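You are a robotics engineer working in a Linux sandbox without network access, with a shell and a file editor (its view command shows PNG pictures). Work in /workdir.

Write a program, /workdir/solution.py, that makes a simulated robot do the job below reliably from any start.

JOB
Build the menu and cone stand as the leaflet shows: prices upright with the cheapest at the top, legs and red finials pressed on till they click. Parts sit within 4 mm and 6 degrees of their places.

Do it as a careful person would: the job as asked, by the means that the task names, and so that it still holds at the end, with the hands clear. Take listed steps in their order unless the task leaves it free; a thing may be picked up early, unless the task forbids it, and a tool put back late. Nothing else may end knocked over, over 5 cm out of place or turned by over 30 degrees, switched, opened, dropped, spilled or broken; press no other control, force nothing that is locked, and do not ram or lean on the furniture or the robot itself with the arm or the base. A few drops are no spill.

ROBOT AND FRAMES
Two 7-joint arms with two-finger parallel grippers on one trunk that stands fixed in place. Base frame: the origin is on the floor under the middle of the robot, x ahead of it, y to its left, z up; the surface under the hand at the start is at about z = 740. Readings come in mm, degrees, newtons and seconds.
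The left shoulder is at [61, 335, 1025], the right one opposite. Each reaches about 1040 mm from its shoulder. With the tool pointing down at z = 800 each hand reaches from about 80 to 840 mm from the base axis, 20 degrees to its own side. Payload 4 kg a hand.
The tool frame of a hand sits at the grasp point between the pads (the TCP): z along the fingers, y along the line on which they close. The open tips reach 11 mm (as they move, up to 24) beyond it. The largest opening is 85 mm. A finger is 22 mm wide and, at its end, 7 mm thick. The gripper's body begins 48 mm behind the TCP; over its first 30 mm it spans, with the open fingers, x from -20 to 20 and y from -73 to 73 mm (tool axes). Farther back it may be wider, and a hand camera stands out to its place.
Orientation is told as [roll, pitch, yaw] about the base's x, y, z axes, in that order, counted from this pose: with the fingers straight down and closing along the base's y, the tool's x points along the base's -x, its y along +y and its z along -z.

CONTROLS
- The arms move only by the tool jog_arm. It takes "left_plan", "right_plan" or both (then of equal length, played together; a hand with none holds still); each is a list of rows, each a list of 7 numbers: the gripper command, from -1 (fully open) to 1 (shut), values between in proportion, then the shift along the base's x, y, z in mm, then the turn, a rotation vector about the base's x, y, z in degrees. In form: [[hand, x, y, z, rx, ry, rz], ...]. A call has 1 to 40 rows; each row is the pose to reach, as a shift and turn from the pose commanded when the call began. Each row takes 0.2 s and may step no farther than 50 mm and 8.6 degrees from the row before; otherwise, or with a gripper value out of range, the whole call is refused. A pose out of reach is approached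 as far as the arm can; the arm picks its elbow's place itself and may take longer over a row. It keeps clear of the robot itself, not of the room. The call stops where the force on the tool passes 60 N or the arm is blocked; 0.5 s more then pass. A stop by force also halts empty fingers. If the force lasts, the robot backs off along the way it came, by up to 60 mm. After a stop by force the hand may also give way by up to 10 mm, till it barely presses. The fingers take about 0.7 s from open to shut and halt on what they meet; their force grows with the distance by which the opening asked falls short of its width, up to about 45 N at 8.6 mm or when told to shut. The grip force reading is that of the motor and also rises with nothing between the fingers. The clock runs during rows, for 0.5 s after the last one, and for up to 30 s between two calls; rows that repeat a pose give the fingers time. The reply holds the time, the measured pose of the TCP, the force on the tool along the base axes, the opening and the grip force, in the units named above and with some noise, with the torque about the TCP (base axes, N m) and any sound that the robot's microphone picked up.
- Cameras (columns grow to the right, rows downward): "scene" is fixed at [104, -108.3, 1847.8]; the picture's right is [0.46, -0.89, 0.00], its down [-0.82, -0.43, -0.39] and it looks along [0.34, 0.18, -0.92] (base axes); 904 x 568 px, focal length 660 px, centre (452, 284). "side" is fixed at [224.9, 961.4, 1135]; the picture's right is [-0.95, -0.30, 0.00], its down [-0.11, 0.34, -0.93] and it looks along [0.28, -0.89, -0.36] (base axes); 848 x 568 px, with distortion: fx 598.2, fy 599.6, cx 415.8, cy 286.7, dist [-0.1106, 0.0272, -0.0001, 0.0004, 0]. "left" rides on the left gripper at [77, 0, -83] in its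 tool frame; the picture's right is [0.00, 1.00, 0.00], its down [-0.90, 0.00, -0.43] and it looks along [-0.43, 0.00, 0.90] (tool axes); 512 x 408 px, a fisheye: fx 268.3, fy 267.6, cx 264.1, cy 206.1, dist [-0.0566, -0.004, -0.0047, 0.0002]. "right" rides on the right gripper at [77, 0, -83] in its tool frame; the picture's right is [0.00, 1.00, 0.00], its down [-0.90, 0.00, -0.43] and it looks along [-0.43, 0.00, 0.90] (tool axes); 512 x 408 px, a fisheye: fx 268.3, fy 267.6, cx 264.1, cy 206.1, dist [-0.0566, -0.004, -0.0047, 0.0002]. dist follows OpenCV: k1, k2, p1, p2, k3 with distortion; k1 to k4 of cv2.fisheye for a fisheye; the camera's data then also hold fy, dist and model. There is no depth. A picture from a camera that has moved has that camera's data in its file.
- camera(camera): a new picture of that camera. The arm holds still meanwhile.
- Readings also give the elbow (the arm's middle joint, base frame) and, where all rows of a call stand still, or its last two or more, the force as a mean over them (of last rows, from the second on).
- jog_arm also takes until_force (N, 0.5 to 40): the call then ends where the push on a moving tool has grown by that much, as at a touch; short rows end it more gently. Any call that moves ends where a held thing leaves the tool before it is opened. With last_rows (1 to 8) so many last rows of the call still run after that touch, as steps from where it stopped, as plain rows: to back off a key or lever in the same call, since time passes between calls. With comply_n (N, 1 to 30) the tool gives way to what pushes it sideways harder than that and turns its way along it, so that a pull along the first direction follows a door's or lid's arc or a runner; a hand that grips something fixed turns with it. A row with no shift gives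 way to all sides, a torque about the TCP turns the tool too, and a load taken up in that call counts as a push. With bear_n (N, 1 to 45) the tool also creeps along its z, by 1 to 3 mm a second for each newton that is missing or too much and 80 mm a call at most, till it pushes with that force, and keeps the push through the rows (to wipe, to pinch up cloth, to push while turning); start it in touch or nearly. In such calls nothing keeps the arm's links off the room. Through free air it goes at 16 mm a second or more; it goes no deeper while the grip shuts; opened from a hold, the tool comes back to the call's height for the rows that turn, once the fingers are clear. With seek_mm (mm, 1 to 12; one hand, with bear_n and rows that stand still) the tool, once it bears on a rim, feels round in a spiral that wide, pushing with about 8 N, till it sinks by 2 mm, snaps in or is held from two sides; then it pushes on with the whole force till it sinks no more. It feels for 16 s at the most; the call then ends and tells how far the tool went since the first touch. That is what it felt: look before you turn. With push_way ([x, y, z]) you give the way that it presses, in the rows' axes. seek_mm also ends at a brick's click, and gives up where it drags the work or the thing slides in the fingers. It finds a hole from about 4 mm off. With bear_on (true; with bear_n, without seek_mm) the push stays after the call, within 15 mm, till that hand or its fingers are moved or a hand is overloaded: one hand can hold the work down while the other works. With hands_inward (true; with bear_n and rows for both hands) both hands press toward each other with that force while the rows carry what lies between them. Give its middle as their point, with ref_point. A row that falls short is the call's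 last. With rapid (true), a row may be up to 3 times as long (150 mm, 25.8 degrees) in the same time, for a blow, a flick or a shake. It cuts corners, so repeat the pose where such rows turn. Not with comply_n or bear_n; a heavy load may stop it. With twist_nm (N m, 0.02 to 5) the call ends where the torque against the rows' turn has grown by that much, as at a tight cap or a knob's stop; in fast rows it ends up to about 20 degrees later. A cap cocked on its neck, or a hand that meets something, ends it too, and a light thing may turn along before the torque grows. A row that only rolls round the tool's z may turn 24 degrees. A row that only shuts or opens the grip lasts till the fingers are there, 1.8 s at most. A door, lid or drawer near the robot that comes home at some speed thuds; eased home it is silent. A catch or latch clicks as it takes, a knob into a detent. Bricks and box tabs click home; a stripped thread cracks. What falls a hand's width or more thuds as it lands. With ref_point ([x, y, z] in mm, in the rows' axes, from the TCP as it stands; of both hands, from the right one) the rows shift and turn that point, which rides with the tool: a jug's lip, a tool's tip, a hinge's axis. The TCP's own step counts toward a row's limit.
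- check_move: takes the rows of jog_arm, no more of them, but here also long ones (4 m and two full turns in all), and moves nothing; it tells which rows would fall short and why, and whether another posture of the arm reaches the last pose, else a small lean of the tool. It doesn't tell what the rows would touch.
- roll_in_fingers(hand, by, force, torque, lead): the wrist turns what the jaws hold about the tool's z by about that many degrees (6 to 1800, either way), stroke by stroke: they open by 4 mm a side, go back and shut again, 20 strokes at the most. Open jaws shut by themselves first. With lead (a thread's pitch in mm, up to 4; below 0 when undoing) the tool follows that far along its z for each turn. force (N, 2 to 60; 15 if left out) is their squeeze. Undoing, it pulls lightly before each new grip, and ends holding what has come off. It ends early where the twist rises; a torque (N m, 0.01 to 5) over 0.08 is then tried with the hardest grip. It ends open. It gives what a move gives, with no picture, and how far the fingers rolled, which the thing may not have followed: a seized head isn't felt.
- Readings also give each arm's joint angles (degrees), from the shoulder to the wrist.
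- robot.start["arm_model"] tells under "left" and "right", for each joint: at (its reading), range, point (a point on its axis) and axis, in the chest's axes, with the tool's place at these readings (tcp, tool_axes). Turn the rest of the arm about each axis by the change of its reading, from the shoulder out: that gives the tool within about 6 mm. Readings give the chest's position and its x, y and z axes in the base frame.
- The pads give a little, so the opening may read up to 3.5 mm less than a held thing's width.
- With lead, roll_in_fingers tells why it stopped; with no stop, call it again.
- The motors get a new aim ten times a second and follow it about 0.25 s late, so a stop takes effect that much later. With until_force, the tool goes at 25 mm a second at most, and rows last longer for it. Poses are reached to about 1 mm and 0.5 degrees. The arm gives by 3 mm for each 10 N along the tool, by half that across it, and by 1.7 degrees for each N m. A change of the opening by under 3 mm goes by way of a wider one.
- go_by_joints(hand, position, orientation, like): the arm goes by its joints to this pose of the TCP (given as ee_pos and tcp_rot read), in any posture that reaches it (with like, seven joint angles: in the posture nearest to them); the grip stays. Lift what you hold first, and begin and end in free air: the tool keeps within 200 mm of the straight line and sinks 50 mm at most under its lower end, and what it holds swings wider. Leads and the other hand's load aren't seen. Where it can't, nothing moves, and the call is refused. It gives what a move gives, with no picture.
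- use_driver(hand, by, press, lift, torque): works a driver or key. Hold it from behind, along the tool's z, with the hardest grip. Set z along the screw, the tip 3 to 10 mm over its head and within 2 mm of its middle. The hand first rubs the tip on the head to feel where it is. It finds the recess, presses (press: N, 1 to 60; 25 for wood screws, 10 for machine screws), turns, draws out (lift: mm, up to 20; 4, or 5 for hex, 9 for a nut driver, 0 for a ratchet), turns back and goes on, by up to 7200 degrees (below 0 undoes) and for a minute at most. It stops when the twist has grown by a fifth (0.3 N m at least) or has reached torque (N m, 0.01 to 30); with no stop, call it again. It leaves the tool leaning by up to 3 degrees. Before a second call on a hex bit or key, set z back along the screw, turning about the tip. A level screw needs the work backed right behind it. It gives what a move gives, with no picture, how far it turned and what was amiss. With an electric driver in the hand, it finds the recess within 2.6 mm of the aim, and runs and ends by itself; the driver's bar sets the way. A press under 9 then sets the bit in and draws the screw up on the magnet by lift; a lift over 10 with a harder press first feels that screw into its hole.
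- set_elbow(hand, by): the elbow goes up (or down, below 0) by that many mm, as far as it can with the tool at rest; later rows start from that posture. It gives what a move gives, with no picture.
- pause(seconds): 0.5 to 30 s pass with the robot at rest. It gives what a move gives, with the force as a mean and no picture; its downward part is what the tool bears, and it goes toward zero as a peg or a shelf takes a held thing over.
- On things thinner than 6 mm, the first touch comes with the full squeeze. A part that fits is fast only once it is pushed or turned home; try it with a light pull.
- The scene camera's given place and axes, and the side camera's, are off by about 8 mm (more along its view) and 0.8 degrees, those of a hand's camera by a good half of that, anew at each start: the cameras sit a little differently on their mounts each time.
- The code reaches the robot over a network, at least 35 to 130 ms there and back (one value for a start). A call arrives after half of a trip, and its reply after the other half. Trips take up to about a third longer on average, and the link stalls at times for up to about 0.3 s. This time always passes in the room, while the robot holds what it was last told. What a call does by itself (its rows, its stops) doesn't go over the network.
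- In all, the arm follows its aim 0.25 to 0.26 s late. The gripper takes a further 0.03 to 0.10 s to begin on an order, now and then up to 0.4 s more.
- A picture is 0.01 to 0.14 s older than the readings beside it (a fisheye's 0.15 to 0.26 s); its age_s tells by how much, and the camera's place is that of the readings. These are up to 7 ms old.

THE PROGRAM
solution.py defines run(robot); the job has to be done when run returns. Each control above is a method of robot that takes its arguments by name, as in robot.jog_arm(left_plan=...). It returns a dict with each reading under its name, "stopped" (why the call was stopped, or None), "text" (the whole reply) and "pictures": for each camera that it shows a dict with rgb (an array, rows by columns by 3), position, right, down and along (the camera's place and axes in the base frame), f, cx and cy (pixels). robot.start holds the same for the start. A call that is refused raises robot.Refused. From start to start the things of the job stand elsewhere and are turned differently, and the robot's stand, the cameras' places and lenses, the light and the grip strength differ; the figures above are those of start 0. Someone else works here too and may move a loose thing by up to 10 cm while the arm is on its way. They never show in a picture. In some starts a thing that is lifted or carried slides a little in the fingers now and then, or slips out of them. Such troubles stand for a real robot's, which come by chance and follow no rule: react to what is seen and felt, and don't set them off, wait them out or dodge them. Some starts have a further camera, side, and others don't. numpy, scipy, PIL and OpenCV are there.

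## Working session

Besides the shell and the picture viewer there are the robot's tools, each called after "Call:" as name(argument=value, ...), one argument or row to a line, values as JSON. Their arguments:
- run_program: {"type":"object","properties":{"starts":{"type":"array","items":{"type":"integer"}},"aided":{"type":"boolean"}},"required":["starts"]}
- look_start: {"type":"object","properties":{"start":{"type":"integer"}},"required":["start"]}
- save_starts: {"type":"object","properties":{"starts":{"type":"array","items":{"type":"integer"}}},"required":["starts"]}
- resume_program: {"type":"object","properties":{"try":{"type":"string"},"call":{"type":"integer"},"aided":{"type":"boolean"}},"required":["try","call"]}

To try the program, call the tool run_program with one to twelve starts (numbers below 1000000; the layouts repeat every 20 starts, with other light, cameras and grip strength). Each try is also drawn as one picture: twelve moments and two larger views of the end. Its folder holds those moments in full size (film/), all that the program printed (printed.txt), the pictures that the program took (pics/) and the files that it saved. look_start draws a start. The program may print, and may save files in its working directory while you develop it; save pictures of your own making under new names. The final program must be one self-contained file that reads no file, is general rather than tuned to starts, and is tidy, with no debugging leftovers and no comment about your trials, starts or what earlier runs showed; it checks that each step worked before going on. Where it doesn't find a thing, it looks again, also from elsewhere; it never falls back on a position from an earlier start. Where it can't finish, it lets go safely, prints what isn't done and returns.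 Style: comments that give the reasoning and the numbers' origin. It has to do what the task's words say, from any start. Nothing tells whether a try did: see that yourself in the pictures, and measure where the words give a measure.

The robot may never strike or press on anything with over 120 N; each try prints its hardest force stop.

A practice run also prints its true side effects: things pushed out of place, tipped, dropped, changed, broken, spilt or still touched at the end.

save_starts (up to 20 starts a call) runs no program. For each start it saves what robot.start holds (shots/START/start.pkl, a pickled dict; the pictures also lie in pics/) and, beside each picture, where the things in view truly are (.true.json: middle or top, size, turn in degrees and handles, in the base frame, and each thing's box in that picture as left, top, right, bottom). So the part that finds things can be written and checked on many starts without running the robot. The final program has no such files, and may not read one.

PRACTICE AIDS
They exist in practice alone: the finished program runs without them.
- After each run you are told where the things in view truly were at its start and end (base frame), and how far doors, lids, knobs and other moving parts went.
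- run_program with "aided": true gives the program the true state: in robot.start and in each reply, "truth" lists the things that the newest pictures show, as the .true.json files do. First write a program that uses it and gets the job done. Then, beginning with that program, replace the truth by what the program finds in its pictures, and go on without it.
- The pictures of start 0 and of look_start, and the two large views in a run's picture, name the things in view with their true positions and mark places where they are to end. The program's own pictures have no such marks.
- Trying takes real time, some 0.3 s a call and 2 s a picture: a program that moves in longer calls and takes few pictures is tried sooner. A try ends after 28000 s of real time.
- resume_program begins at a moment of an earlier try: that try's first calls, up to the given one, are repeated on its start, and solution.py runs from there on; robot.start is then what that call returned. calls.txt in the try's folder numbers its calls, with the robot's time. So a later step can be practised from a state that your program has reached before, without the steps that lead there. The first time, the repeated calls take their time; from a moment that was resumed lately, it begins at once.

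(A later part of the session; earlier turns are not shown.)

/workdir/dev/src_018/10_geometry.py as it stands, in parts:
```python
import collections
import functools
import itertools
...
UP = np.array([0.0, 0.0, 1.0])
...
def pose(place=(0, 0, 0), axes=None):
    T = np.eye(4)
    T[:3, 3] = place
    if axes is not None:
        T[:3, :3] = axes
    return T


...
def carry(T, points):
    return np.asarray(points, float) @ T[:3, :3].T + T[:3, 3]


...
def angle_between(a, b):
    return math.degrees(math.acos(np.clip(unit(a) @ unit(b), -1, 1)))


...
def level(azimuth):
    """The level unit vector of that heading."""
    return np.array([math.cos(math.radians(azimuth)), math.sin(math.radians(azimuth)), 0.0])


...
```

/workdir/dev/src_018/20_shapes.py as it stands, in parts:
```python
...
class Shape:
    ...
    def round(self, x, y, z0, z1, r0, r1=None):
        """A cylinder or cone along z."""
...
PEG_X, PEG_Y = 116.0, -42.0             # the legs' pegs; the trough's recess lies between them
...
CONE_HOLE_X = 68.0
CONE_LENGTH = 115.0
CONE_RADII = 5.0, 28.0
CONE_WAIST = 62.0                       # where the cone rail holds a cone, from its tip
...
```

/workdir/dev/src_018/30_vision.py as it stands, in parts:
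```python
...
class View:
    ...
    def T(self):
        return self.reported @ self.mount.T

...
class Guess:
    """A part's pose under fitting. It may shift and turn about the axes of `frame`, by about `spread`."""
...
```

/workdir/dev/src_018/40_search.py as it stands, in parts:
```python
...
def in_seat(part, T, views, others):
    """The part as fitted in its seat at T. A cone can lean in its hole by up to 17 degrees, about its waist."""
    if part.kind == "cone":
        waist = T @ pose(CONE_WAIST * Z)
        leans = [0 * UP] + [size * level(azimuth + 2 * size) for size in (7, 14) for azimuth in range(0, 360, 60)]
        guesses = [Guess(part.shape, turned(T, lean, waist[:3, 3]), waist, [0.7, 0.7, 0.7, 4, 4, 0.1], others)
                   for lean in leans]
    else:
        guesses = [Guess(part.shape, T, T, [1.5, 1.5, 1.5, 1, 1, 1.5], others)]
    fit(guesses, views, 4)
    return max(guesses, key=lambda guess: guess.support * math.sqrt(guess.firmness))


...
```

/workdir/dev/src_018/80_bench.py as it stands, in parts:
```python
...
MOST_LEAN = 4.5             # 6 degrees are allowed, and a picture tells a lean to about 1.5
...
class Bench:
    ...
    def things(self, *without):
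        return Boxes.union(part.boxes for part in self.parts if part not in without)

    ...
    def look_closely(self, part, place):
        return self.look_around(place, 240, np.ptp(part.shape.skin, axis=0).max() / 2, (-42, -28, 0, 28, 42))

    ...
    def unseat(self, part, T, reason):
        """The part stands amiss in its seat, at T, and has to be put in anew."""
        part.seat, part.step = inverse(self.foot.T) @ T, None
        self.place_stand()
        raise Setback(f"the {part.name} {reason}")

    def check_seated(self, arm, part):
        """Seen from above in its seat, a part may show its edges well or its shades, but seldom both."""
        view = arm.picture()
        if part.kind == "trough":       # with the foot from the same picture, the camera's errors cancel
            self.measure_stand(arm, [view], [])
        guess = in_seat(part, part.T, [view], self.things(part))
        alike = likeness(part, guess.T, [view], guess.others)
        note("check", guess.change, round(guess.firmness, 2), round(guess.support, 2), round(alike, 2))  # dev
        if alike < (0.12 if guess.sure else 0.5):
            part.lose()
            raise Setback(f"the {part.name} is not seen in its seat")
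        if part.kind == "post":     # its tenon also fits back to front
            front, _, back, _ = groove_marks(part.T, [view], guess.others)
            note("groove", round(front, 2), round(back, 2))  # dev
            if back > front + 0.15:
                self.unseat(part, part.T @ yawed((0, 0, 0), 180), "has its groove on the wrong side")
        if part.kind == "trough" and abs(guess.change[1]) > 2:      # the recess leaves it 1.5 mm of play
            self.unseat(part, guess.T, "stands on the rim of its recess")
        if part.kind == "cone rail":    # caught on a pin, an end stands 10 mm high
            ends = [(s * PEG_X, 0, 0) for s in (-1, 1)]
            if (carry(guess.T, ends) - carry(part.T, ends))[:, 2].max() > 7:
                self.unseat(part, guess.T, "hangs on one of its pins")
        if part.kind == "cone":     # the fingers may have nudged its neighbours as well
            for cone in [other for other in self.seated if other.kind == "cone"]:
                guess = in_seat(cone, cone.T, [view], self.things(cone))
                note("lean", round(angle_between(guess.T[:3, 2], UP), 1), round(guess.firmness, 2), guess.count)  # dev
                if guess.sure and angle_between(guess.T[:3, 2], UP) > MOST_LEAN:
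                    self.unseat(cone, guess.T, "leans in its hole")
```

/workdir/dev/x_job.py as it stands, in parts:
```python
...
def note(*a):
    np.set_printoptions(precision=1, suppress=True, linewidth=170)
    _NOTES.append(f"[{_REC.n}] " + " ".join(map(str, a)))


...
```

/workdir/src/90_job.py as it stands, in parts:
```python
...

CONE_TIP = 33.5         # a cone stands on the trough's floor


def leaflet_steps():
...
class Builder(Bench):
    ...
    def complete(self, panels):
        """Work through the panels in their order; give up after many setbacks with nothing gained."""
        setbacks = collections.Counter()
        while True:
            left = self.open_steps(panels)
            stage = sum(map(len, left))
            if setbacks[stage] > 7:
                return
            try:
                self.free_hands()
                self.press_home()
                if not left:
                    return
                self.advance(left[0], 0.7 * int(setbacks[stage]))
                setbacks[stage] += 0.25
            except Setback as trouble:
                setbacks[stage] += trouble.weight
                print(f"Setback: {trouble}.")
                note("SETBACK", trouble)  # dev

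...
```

```bash
cd /workdir; export OMP_NUM_THREADS=1 OPENBLAS_NUM_THREADS=1; python3 - <<'E'
import sys;sys.path.insert(0,'dev');from ed import *
sub('40_search.py','''        guesses = [Guess(part.shape, T, T, [1.5, 1.5, 1.5, 1, 1, 1.5], others)]
''','''        # The trough may also have come to rest on any side of its recess.
        rims = [3.5 * level(azimuth) + 2 * Z for azimuth in range(0, 360, 90) if part.kind == "trough"]
        guesses = [Guess(part.shape, T @ pose(shift), T, [1.5, 1.5, 1.5, 1, 1, 1.5], others) for shift in [0 * Z] + rims]
''')
sub('80_bench.py','''        if part.kind == "trough" and abs(guess.change[1]) > 2:      # the recess leaves it 1.5 mm of play
''','''        # The recess leaves the trough 1.5 mm of play, and the picture errs by up to 1 more.
        if part.kind == "trough" and math.dist(guess.T[:2, 3], part.T[:2, 3]) > 2.8:
''')
cut('80_bench.py','''        if part.kind == "cone":     # the fingers may have nudged''',None,'''        if part.kind == "cone" and (not guess.sure or angle_between(guess.T[:3, 2], UP) > MOST_LEAN):
            self.check_cones()

    def check_cones(self):
        """From four sides, and all of them: the fingers may have nudged one while they set its neighbour."""
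        views = self.look_closely(self.foot, carry(self.foot.T, (0, PEG_Y, CONE_TIP + CONE_WAIST)))
        for cone in [part for part in self.seated if part.kind == "cone"]:
            guess = in_seat(cone, cone.T, views, self.things(cone))
            note("lean", round(angle_between(guess.T[:3, 2], UP), 1), round(guess.firmness, 2), guess.count)  # dev
            if guess.sure and angle_between(guess.T[:3, 2], UP) > MOST_LEAN:
                self.unseat(cone, guess.T, "leans in its hole")


''')
sub('80_bench.py','''        if alike < (0.12 if guess.sure else 0.5):
''','''        if alike < (0.12 if guess.sure or part.kind == "cone" else 0.5):
''') if 0 else None
sub('90_job.py','''                if not left:
                    return
''','''                if not left:
                    return self.check_cones()
''')
sub('90_job.py','''CONE_TIP = 33.5         # a cone stands on the trough's floor

''','')
sub('20_shapes.py','''CONE_LENGTH = 115.0
''','''CONE_TIP = 33.5                         # a cone stands on the trough's floor
CONE_LENGTH = 115.0
''')
E
sed -n 1,14p src/90_job.py; tail -c 900 src/80_bench.py; sed -n 60,173p src/10_geometry.py; sed -n 1,94p src/20_shapes.py
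```

```text
# ======================================================================
# The job
# ======================================================================

# seat: the part's pose in the foot's frame. entry: how far above it the part first meets a rim.
Step = collections.namedtuple("Step", "name seat entry")


def leaflet_steps():
    """The leaflet's panels 2 to 10, each as the steps that it leaves in free order."""
    shoulder = FOOT_TOP + POST_TOP
    rail = FOOT_TOP + LEG_TOP + 1
    panels = [[Step("post", yawed((s * SOCKET_X, SOCKET_Y, FOOT_TOP), 90 + 90 * s), TENON) for s in (-1, 1)]]
    for i, shade in enumerate(SLAT_SHADES):
(guess.T, ends) - carry(part.T, ends))[:, 2].max() > 7:
                self.unseat(part, guess.T, "hangs on one of its pins")
        if part.kind == "cone" and (not guess.sure or angle_between(guess.T[:3, 2], UP) > MOST_LEAN):
            self.check_cones()

    def check_cones(self):
        """From four sides, and all of them: the fingers may have nudged one while they set its neighbour."""
        views = self.look_closely(self.foot, carry(self.foot.T, (0, PEG_Y, CONE_TIP + CONE_WAIST)))
        for cone in [part for part in self.seated if part.kind == "cone"]:
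            guess = in_seat(cone, cone.T, views, self.things(cone))
            note("lean", round(angle_between(guess.T[:3, 2], UP), 1), round(guess.firmness, 2), guess.count)  # dev
            if guess.sure and angle_between(guess.T[:3, 2], UP) > MOST_LEAN:
                self.unseat(cone, guess.T, "leans in its hole")


    return pose(about + R @ (T[:3, 3] - about), R @ T[:3, :3])


def gap(A, B):
    """Distance and angle between two poses."""
    return (float(np.linalg.norm(A[:3, 3] - B[:3, 3])),
            float(np.linalg.norm(turn_of(A[:3, :3] @ B[:3, :3].T))))


def between(A, B, share):
    return pose(A[:3, 3] + share * (B[:3, 3] - A[:3, 3]), turn(share * turn_of(B[:3, :3] @ A[:3, :3].T)) @ A[:3, :3])


def unit(v):
    v = np.asarray(v, float)
    return v / (np.linalg.norm(v, axis=-1, keepdims=True) + 1e-12)


def angle_between(a, b):
    return math.degrees(math.acos(np.clip(unit(a) @ unit(b), -1, 1)))


def heading(v):
    return math.degrees(math.atan2(v[1], v[0]))


def level(azimuth):
    """The level unit vector of that heading."""
    return np.array([math.cos(math.radians(azimuth)), math.sin(math.radians(azimuth)), 0.0])


def as_balls(points, radius=0.0):
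    """Rows of (x, y, z, radius)."""
    return np.c_[points, np.full(len(points), radius)]


class Boxes:
    """A set of oriented boxes, for asking what hides a point and what is near it."""

    def __init__(self, centres=(), axes=(), halves=()):
        self.centres = np.array(centres, float).reshape(-1, 3)
        self.axes = np.array(axes, float).reshape(-1, 3, 3)
        self.halves = np.array(halves, float).reshape(-1, 3)

    @staticmethod
    def spanning(*spans):
        """Upright boxes, each given as (x0, x1, y0, y1, z0, z1)."""
        s = np.array(spans, float).reshape(-1, 3, 2)
        return Boxes(s.mean(2), [np.eye(3)] * len(s), abs(s[..., 1] - s[..., 0]) / 2)

    @staticmethod
    def union(sets):
        sets = [Boxes()] + list(sets)
        return Boxes(*(np.concatenate([getattr(b, name) for b in sets])
                       for name in ("centres", "axes", "halves")))

    def at(self, T):
        return Boxes(carry(T, self.centres), T[:3, :3] @ self.axes, self.halves)

    def grown(self, by):
        return Boxes(self.centres, self.axes, self.halves + by)

    def depths(self, eye, rays):
        """How far each ray runs from the eye before it meets a box."""
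        best = np.full(len(rays), np.inf)
        for centre, axes, half in zip(self.centres, self.axes, self.halves):
            way = axes.T @ rays.T + 1e-9
            passing, span = ((centre - eye) @ axes)[:, None] / way, half[:, None] / abs(way)
            enter = np.maximum((passing - span).max(0), 0)
            np.minimum(best, enter, out=best, where=enter < (passing + span).min(0))
        return best

    def hide(self, points, eye):
        """Which points have a box between them and the eye."""
        if not len(points):
            return np.zeros(0, bool)
        # Only boxes near the bundle of sight lines need the exact test.
        middle = points.mean(0)
        sight = eye - middle
        share = ((self.centres - middle) @ sight / (sight @ sight)).clip(0, 1)
        near = (np.linalg.norm(self.centres - middle - share[:, None] * sight, axis=1)
                < np.linalg.norm(self.halves, axis=1) + np.linalg.norm(points - middle, axis=1).max())
        near = Boxes(self.centres[near], self.axes[near], self.halves[near])
        return near.depths(eye, unit(points - eye)) < np.linalg.norm(points - eye, axis=1)

    def clearance(self, balls, within):
        """How far each ball (x, y, z, radius) is from the nearest box, capped at `within`."""
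        order = np.argsort(balls[:, 2] - balls[:, 3])
        points, radii = balls[order, :3], balls[order, 3]
        extent = np.einsum("bij,bj->bi", abs(self.axes), self.halves) + within
        # Most balls are far above most boxes, so each box only meets those that hang low enough.
        counts = np.searchsorted(points[:, 2] - radii, self.centres[:, 2] + extent[:, 2])
        low = np.minimum.accumulate(points - radii[:, None])[counts - 1]
        high = np.maximum.accumulate(points + radii[:, None])[counts - 1]
        near = (counts > 0) & ((self.centres + extent > low) & (self.centres - extent < high)).all(1)
        best = np.full(len(balls), float(within))
        for centre, axes, half, n in zip(self.centres[near], self.axes[near], self.halves[near], counts[near]):
            out = abs((points[:n] - centre) @ axes) - half
            deepest = np.maximum(np.maximum(out[:, 0], out[:, 1]), out[:, 2])
            np.maximum(out, 0, out=out)
            apart = np.sqrt(np.einsum("ni,ni->n", out, out)) + np.minimum(deepest, 0) - radii[:n]
            np.minimum(best[:n], apart, out=best[:n])
        return best[np.argsort(order)]

    def skin(self, step):
        """Points on the boxes' faces, at most `step` apart."""
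        found = []
        for centre, axes, half in zip(self.centres, self.axes, self.halves):
            ticks = [np.linspace(-1, 1, int(np.ceil(2 * h / step)) + 1) for h in half]
            grid = np.stack(np.meshgrid(*ticks), -1).reshape(-1, 3)
            found.append(centre + (grid[abs(grid).max(1) == 1] * half) @ axes.T)
        return np.concatenate(found)


# ======================================================================
# The kit. Sizes were measured in calibrated hand-camera pictures.
# Each part's frame has z up as the part sits in the finished stand.
# ======================================================================

class Shape:
    """A part as the camera sees it (its edges) and as the hand meets it (its boxes)."""

    def __init__(self):
        self.lines, self.rounds, self.holes, self.balls = [], [], [], []
        self.solid = Boxes()        # holds the whole part
        self.core = Boxes()         # lies wholly inside it, to tell its own hidden edges

    def block(self, *span, edges=True):
        box = Boxes.spanning(span)
        self.solid = Boxes.union([self.solid, box])
        self.core = Boxes.union([self.core, box.grown(-0.3)])
        if edges:
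            self.frame(*span)
        return self

    def frame(self, x0, x1, y0, y1, z0, z1):
        for z in (z0, z1):
            self.rim(x0, x1, y0, y1, z)
        for x, y in itertools.product((x0, x1), (y0, y1)):
            self.line((x, y, z0), (x, y, z1))
        return self

    def rim(self, x0, x1, y0, y1, z):
        return self.line((x0, y0, z), (x1, y0, z), (x1, y1, z), (x0, y1, z), (x0, y0, z))

    def line(self, *corners):
        self.lines += [np.array(pair, float) for pair in zip(corners, corners[1:])]
        return self

    def round(self, x, y, z0, z1, r0, r1=None):
        """A cylinder or cone along z."""
        r1 = r0 if r1 is None else r1
        self.rounds.append((x, y, z0, z1, r0, r1))
        count = 1 if r0 == r1 else 6
        zs, rs = np.linspace(z0, z1, count + 1), np.linspace(r0, r1, count + 1)
        for i in range(count):
            outer, inner = max(rs[i:i + 2]), 0.69 * min(rs[i:i + 2])
            self.solid = Boxes.union([self.solid, Boxes.spanning(
                (x - outer, x + outer, y - outer, y + outer, zs[i], zs[i + 1]))])
            self.core = Boxes.union([self.core, Boxes.spanning(
                (x - inner, x + inner, y - inner, y + inner, zs[i] + 0.3, zs[i + 1] - 0.3))])
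        return self

    def hole(self, x, y, z, r):
        self.holes.append((x, y, z, r))
        return self

    def ball(self, z, r):
        self.balls.append((z, r))
        self.solid = Boxes.union([self.solid, Boxes.spanning((-r, r, -r, r, z - r, z + r))])
        self.core = Boxes.union([self.core, Boxes([z * UP], [np.eye(3)], [0.55 * r] * 3)])
        return self

    def skin(self):
        return self.solid.skin(20)

    def outline(self, eye, step):
        """Points about `step` apart on the edges and outlines seen from `eye` (part frame).

        Returns the points, their tangents and the number of the edge each lies on.
        """
        pieces = []

        def straight(a, b):
            length = np.linalg.norm(b - a)
            count = max(2, int(length / step))
            # Corners are left out: there the picture's edge is rounded off.
            share = np.linspace(0, 1, count)[:, None] * 0.9 + 0.05 if length > 30 else \
                (np.arange(count)[:, None] + 1) / (count + 1)
            pieces.append((a + share * (b - a), np.tile(unit(b - a), (count, 1))))

        def circle(centre, r, u, v, keep=None):
            phi = np.linspace(0, 2 * np.pi, max(12, int(9 * r / step)), endpoint=False)[:, None]
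            out, along = np.cos(phi) * u + np.sin(phi) * v, np.cos(phi) * v - np.sin(phi) * u
            points = centre + r * out
            shown = slice(None) if keep is None else keep(points, out)
            pieces.append((points[shown], along[shown]))

        for a, b in self.lines:
            straight(a, b)
        for x, y, z, r in self.holes:
            circle(np.array([x, y, z]), r, X, Y)
        for x, y, z0, z1, r0, r1 in self.rounds:
            slope = (r1 - r0) / (z1 - z0)
            for z, r, cap_seen in ((z0, r0, eye[2] < z0), (z1, r1, eye[2] > z1)):
                circle(np.array([x, y, z]), r, X, Y, lambda p, out: cap_seen | (
                    ((eye - p) * (out - slope * UP)).sum(1) > 0))
```

```bash
cd /workdir; cat src/50_kinematics.py | sed -n 1,103p; tail -25 src/50_kinematics.py; grep -n -i "start\b\|trial\|earlier\|tried\|was seen\|we \|I " src/* | grep "#\|\"\"\"" | grep -v "# dev" | cut -c1-170
```

```text
# ======================================================================
# The arms' kinematics, to choose grasps and ways that the joints allow
# ======================================================================

def spin_about(axis, degrees):
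    """Rotation matrices about one axis, for an array of angles."""
    K = np.cross(np.eye(3), axis)
    t = np.radians(degrees)[..., None, None]
    return np.eye(3) + np.sin(t) * K + (1 - np.cos(t)) * (K @ K)


def zyz_angles(R, sign):
    """The angles of R = Rz(a) Ry(b) Rz(c), with b of that sign."""
    return np.degrees(np.stack([np.arctan2(sign * R[..., 1, 2], sign * R[..., 0, 2]),
                                sign * np.arccos(R[..., 2, 2].clip(-1, 1)),
                                np.arctan2(sign * R[..., 2, 1], -sign * R[..., 2, 0])], -1))


class Chain:
    """One arm. With all joints at zero it stands straight up, rolling and bending joints in turn."""

    SWIVELS = np.array([0, -15, 15, -30, 30, -45, 45, -60, 60, -80, 80.0])

    def __init__(self, model, chest):
        self.limits = np.array(model["range"], float)
        self.points, self.axes = [], []
        undo = chest
        for angle, point, axis in zip(model["at"], model["point"], model["axis"]):
            self.points.append(carry(undo, point))
            self.axes.append(unit(undo[:3, :3] @ axis))
            undo = undo @ turned(np.eye(4), -angle * unit(axis), np.array(point))
        self.points, self.axes = np.array(self.points), np.array(self.axes)
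        self.tool = undo @ pose(model["tcp"], np.array(model["tool_axes"]).T)
        self.signs = np.sign(self.axes.sum(1))
        self.shoulder = np.r_[self.points[0, :2], self.points[1, 2]]
        self.upper, self.fore, self.hand = np.diff([*self.points[1::2, 2], self.tool[2, 3]])

    def forward(self, q):
        """For joint angles (n, 7): the tool's poses, the joints' points and their axes."""
        R, t = np.tile(np.eye(3), (len(q), 1, 1)), np.zeros((len(q), 3))
        points, axes = [], []
        for j in range(7):
            points.append(R @ self.points[j] + t)
            axes.append(R @ self.axes[j])
            R = R @ spin_about(self.axes[j], q[:, j])
            t = points[-1] - R @ self.points[j]
        T = np.tile(np.eye(4), (len(q), 1, 1))
        T[:, :3, :3], T[:, :3, 3] = R @ self.tool[:3, :3], R @ self.tool[:3, 3] + t
        return T, np.stack(points, 1), np.stack(axes, 1)

    def postures(self, T):
        """For tool poses (n, 4, 4): joint angles (n, m, 7) for m places of the elbow, and their strain.

        The arm is taken as a ball, a hinge and a ball, which is right to about 15 mm.
        """
        reach = T[:, :3, 3] - self.hand * T[:, :3, 2] - self.shoulder
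        length = np.linalg.norm(reach, axis=1)[:, None, None]
        line = unit(reach)[:, None]
        aside = unit(np.cross(UP, line))
        swivel = np.radians(self.SWIVELS)[None, :, None]
        out = np.cos(swivel) * np.cross(line, aside) + np.sin(swivel) * aside
        lift = np.arccos(((self.upper ** 2 + length ** 2 - self.fore ** 2) / (2 * self.upper * length)).clip(-1, 1))
        bend = np.degrees(np.arccos(((length ** 2 - self.upper ** 2 - self.fore ** 2)
                                     / (2 * self.upper * self.fore)).clip(-1, 1)))
        upper = np.cos(lift) * line + np.sin(lift) * out
        hinge = np.cross(out, line)
        elbow = np.stack([np.cross(hinge, upper), hinge, upper], -1)
        bend = np.broadcast_to(bend, upper.shape[:2] + (1,))
        forearm = elbow @ spin_about(np.array([0, 1.0, 0]), bend[..., 0])
        wrist = zyz_angles(forearm.swapaxes(-1, -2) @ (T[:, :3, :3] @ self.tool[:3, :3].T)[:, None], 1)
        q = np.concatenate([np.concatenate([zyz_angles(elbow, sign), bend, wrist], -1) for sign in (1, -1)], 1)
        q = q * self.signs
        return q, self.strain(q) + np.tile(self.SWIVELS / 70, 2) ** 2

    def easiest(self, T):
        """For tool poses (n, 4, 4): the posture of least strain, and that strain."""
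        postures, strain = self.postures(T)
        return postures[np.arange(len(T)), strain.argmin(1)], strain.min(1)

    def strain(self, q):
        """How awkward postures are: 0 at ease, infinite at a joint's end or with a straight elbow or wrist."""
        room = np.minimum(q - self.limits[:, 0], self.limits[:, 1] - q)
        room[..., 3] = np.minimum(self.limits[3, 1] - q[..., 3] + 2, (q[..., 3] - 10) * 0.65)
        room[..., 5] = np.minimum(room[..., 5], q[..., 5] - 4)
        strain = (np.clip(1 - room / 22, 0, None) ** 2).sum(-1) * 4 + (q[..., 2] / 130) ** 4 + (q[..., 0] / 130) ** 4
        return np.where(room.min(-1) > 4, strain, np.inf)

    def polish(self, q, T):
        """The nearest joint angles that give the tool poses T exactly, and the error left in mm."""
        low, high = np.minimum(self.limits[:, 0] + 5, q), np.maximum(self.limits[:, 1] - 5, q)
        free = np.ones(q.shape, bool)       # a joint that comes to its end stays there and leaves the rest to the others
        for _ in range(7):
            now, points, axes = self.forward(q)
            # A degree of error is counted as 5 mm.
            error = np.c_[T[:, :3, 3] - now[:, :3, 3], 5 * turn_of(T[:, :3, :3] @ now[:, :3, :3].swapaxes(1, 2))]
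            J = np.concatenate([np.radians(np.cross(axes, now[:, None, :3, 3] - points)), 5 * axes], 2) * free[..., None]
            q = q + (J @ np.linalg.solve(J.swapaxes(1, 2) @ J + 0.05 * np.eye(6), error[..., None]))[..., 0]
            free &= (q >= low) & (q <= high)
            q = q.clip(low, high)
        return q, np.linalg.norm(error, axis=1)


@functools.lru_cache(None)
def link_balls(points):
    """Balls along the forearm and the upper arm, for joint points (n, 7, 3)."""
    share = np.linspace(0, 1, 8)[None, :, None]
    wrist, elbow, shoulder = points[:, None, 5], points[:, None, 3], points[:, None, 1]
    centres = np.concatenate([wrist + share * (elbow - wrist), elbow + share[:, 1:5] * (shoulder - elbow)], 1)
    return np.concatenate([centres, np.full(centres.shape[:2] + (1,), 58.0)], 2)


def link_boxes(joints):
    """Boxes around the upper arm and the forearm, for joint points (7, 3)."""
    links = []
    for a, b in ((joints[1], joints[3]), (joints[3], joints[5])):
        along = unit(b - a)
        across = unit(np.cross(along, joints[5] - joints[1]))
        links.append(Boxes([(a + b) / 2], [np.c_[along, across, np.cross(along, across)]],
                           [np.linalg.norm(b - a) / 2 + 50, 60, 50]))
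    return Boxes.union(links)


def balls_at(T, balls):
    """The balls as carried by each of the poses T: (n, balls, 4)."""
    centres = balls[:, :3] @ T[:, :3, :3].swapaxes(1, 2) + T[:, None, :3, 3]
    return np.concatenate([centres, np.broadcast_to(balls[:, 3:], centres.shape[:2] + (1,))], 2)


src/60_arm.py:205:        # A leg's length is counted in rows: 44 mm or 7 degrees each, and 3 more to start and stop.
src/90_job.py:116:        # The pads have centred and squared the part; along them it lies where it was seen.
src/90_job.py:305:                # A search with a push would drive it up between the pads, so it is tried a little to each side.
```

```bash
cd /workdir; export OMP_NUM_THREADS=1 OPENBLAS_NUM_THREADS=1; python3 - <<'E'
import sys;sys.path.insert(0,'dev');from ed import *
sub('90_job.py','''                if not left:
                    return self.check_cones()
''','''                if not left:
                    self.check_cones()
                    return
''')
sub('10_geometry.py','''import collections
''','''"""Builds the menu and cone stand in the leaflet's order.

The hand cameras look over the table first. Each part is found by its colours, and placed to about
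a millimetre by fitting the edges of its shape to the pictures. For each step the easiest arm and
grasp are chosen; the part is measured in the fingers, lowered into its seat by feel, and checked
there by a picture or by its click. Whatever goes amiss raises a Setback: the hands are freed,
what is missing is looked for, and the work goes on from the first step that is not done.
"""

import collections
''')
E
python3 dev/strip.py; awk 'length>122{print FILENAME":"FNR": "length}' solution.py | wc -l; (timeout 550 python3 dev/t_dry.py 005_start0 006_start19 2>&1 | tail -6 | cut -c1-200) & (timeout 550 python3 dev/t_dry.py 007_start16 006_start13 2>&1 | tail -6 | cut -c1-200); wait; rm -rf dev/src_019; cp -r src dev/src_019; grep -n "open(\|pickle\|note\|# dev\|print(" solution.py
```

```text
unused defs ['run']
unused attrs set()
unused globals {'_'}
2645 lines; longest 128 2
8
The stand is built.
007_start16 [] rows s 635.8000000000001 89
The stand is built.
006_start13 [] rows s 602.9 69
The stand is built.
005_start0 [] rows s 642.8000000000001 90
The stand is built.
006_start19 [] rows s 616.0 87
2614:                print(f"Setback: {trouble}.")
2641:        print("Not done: " + ", ".join(undone) if undone else "The stand is built.")
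```

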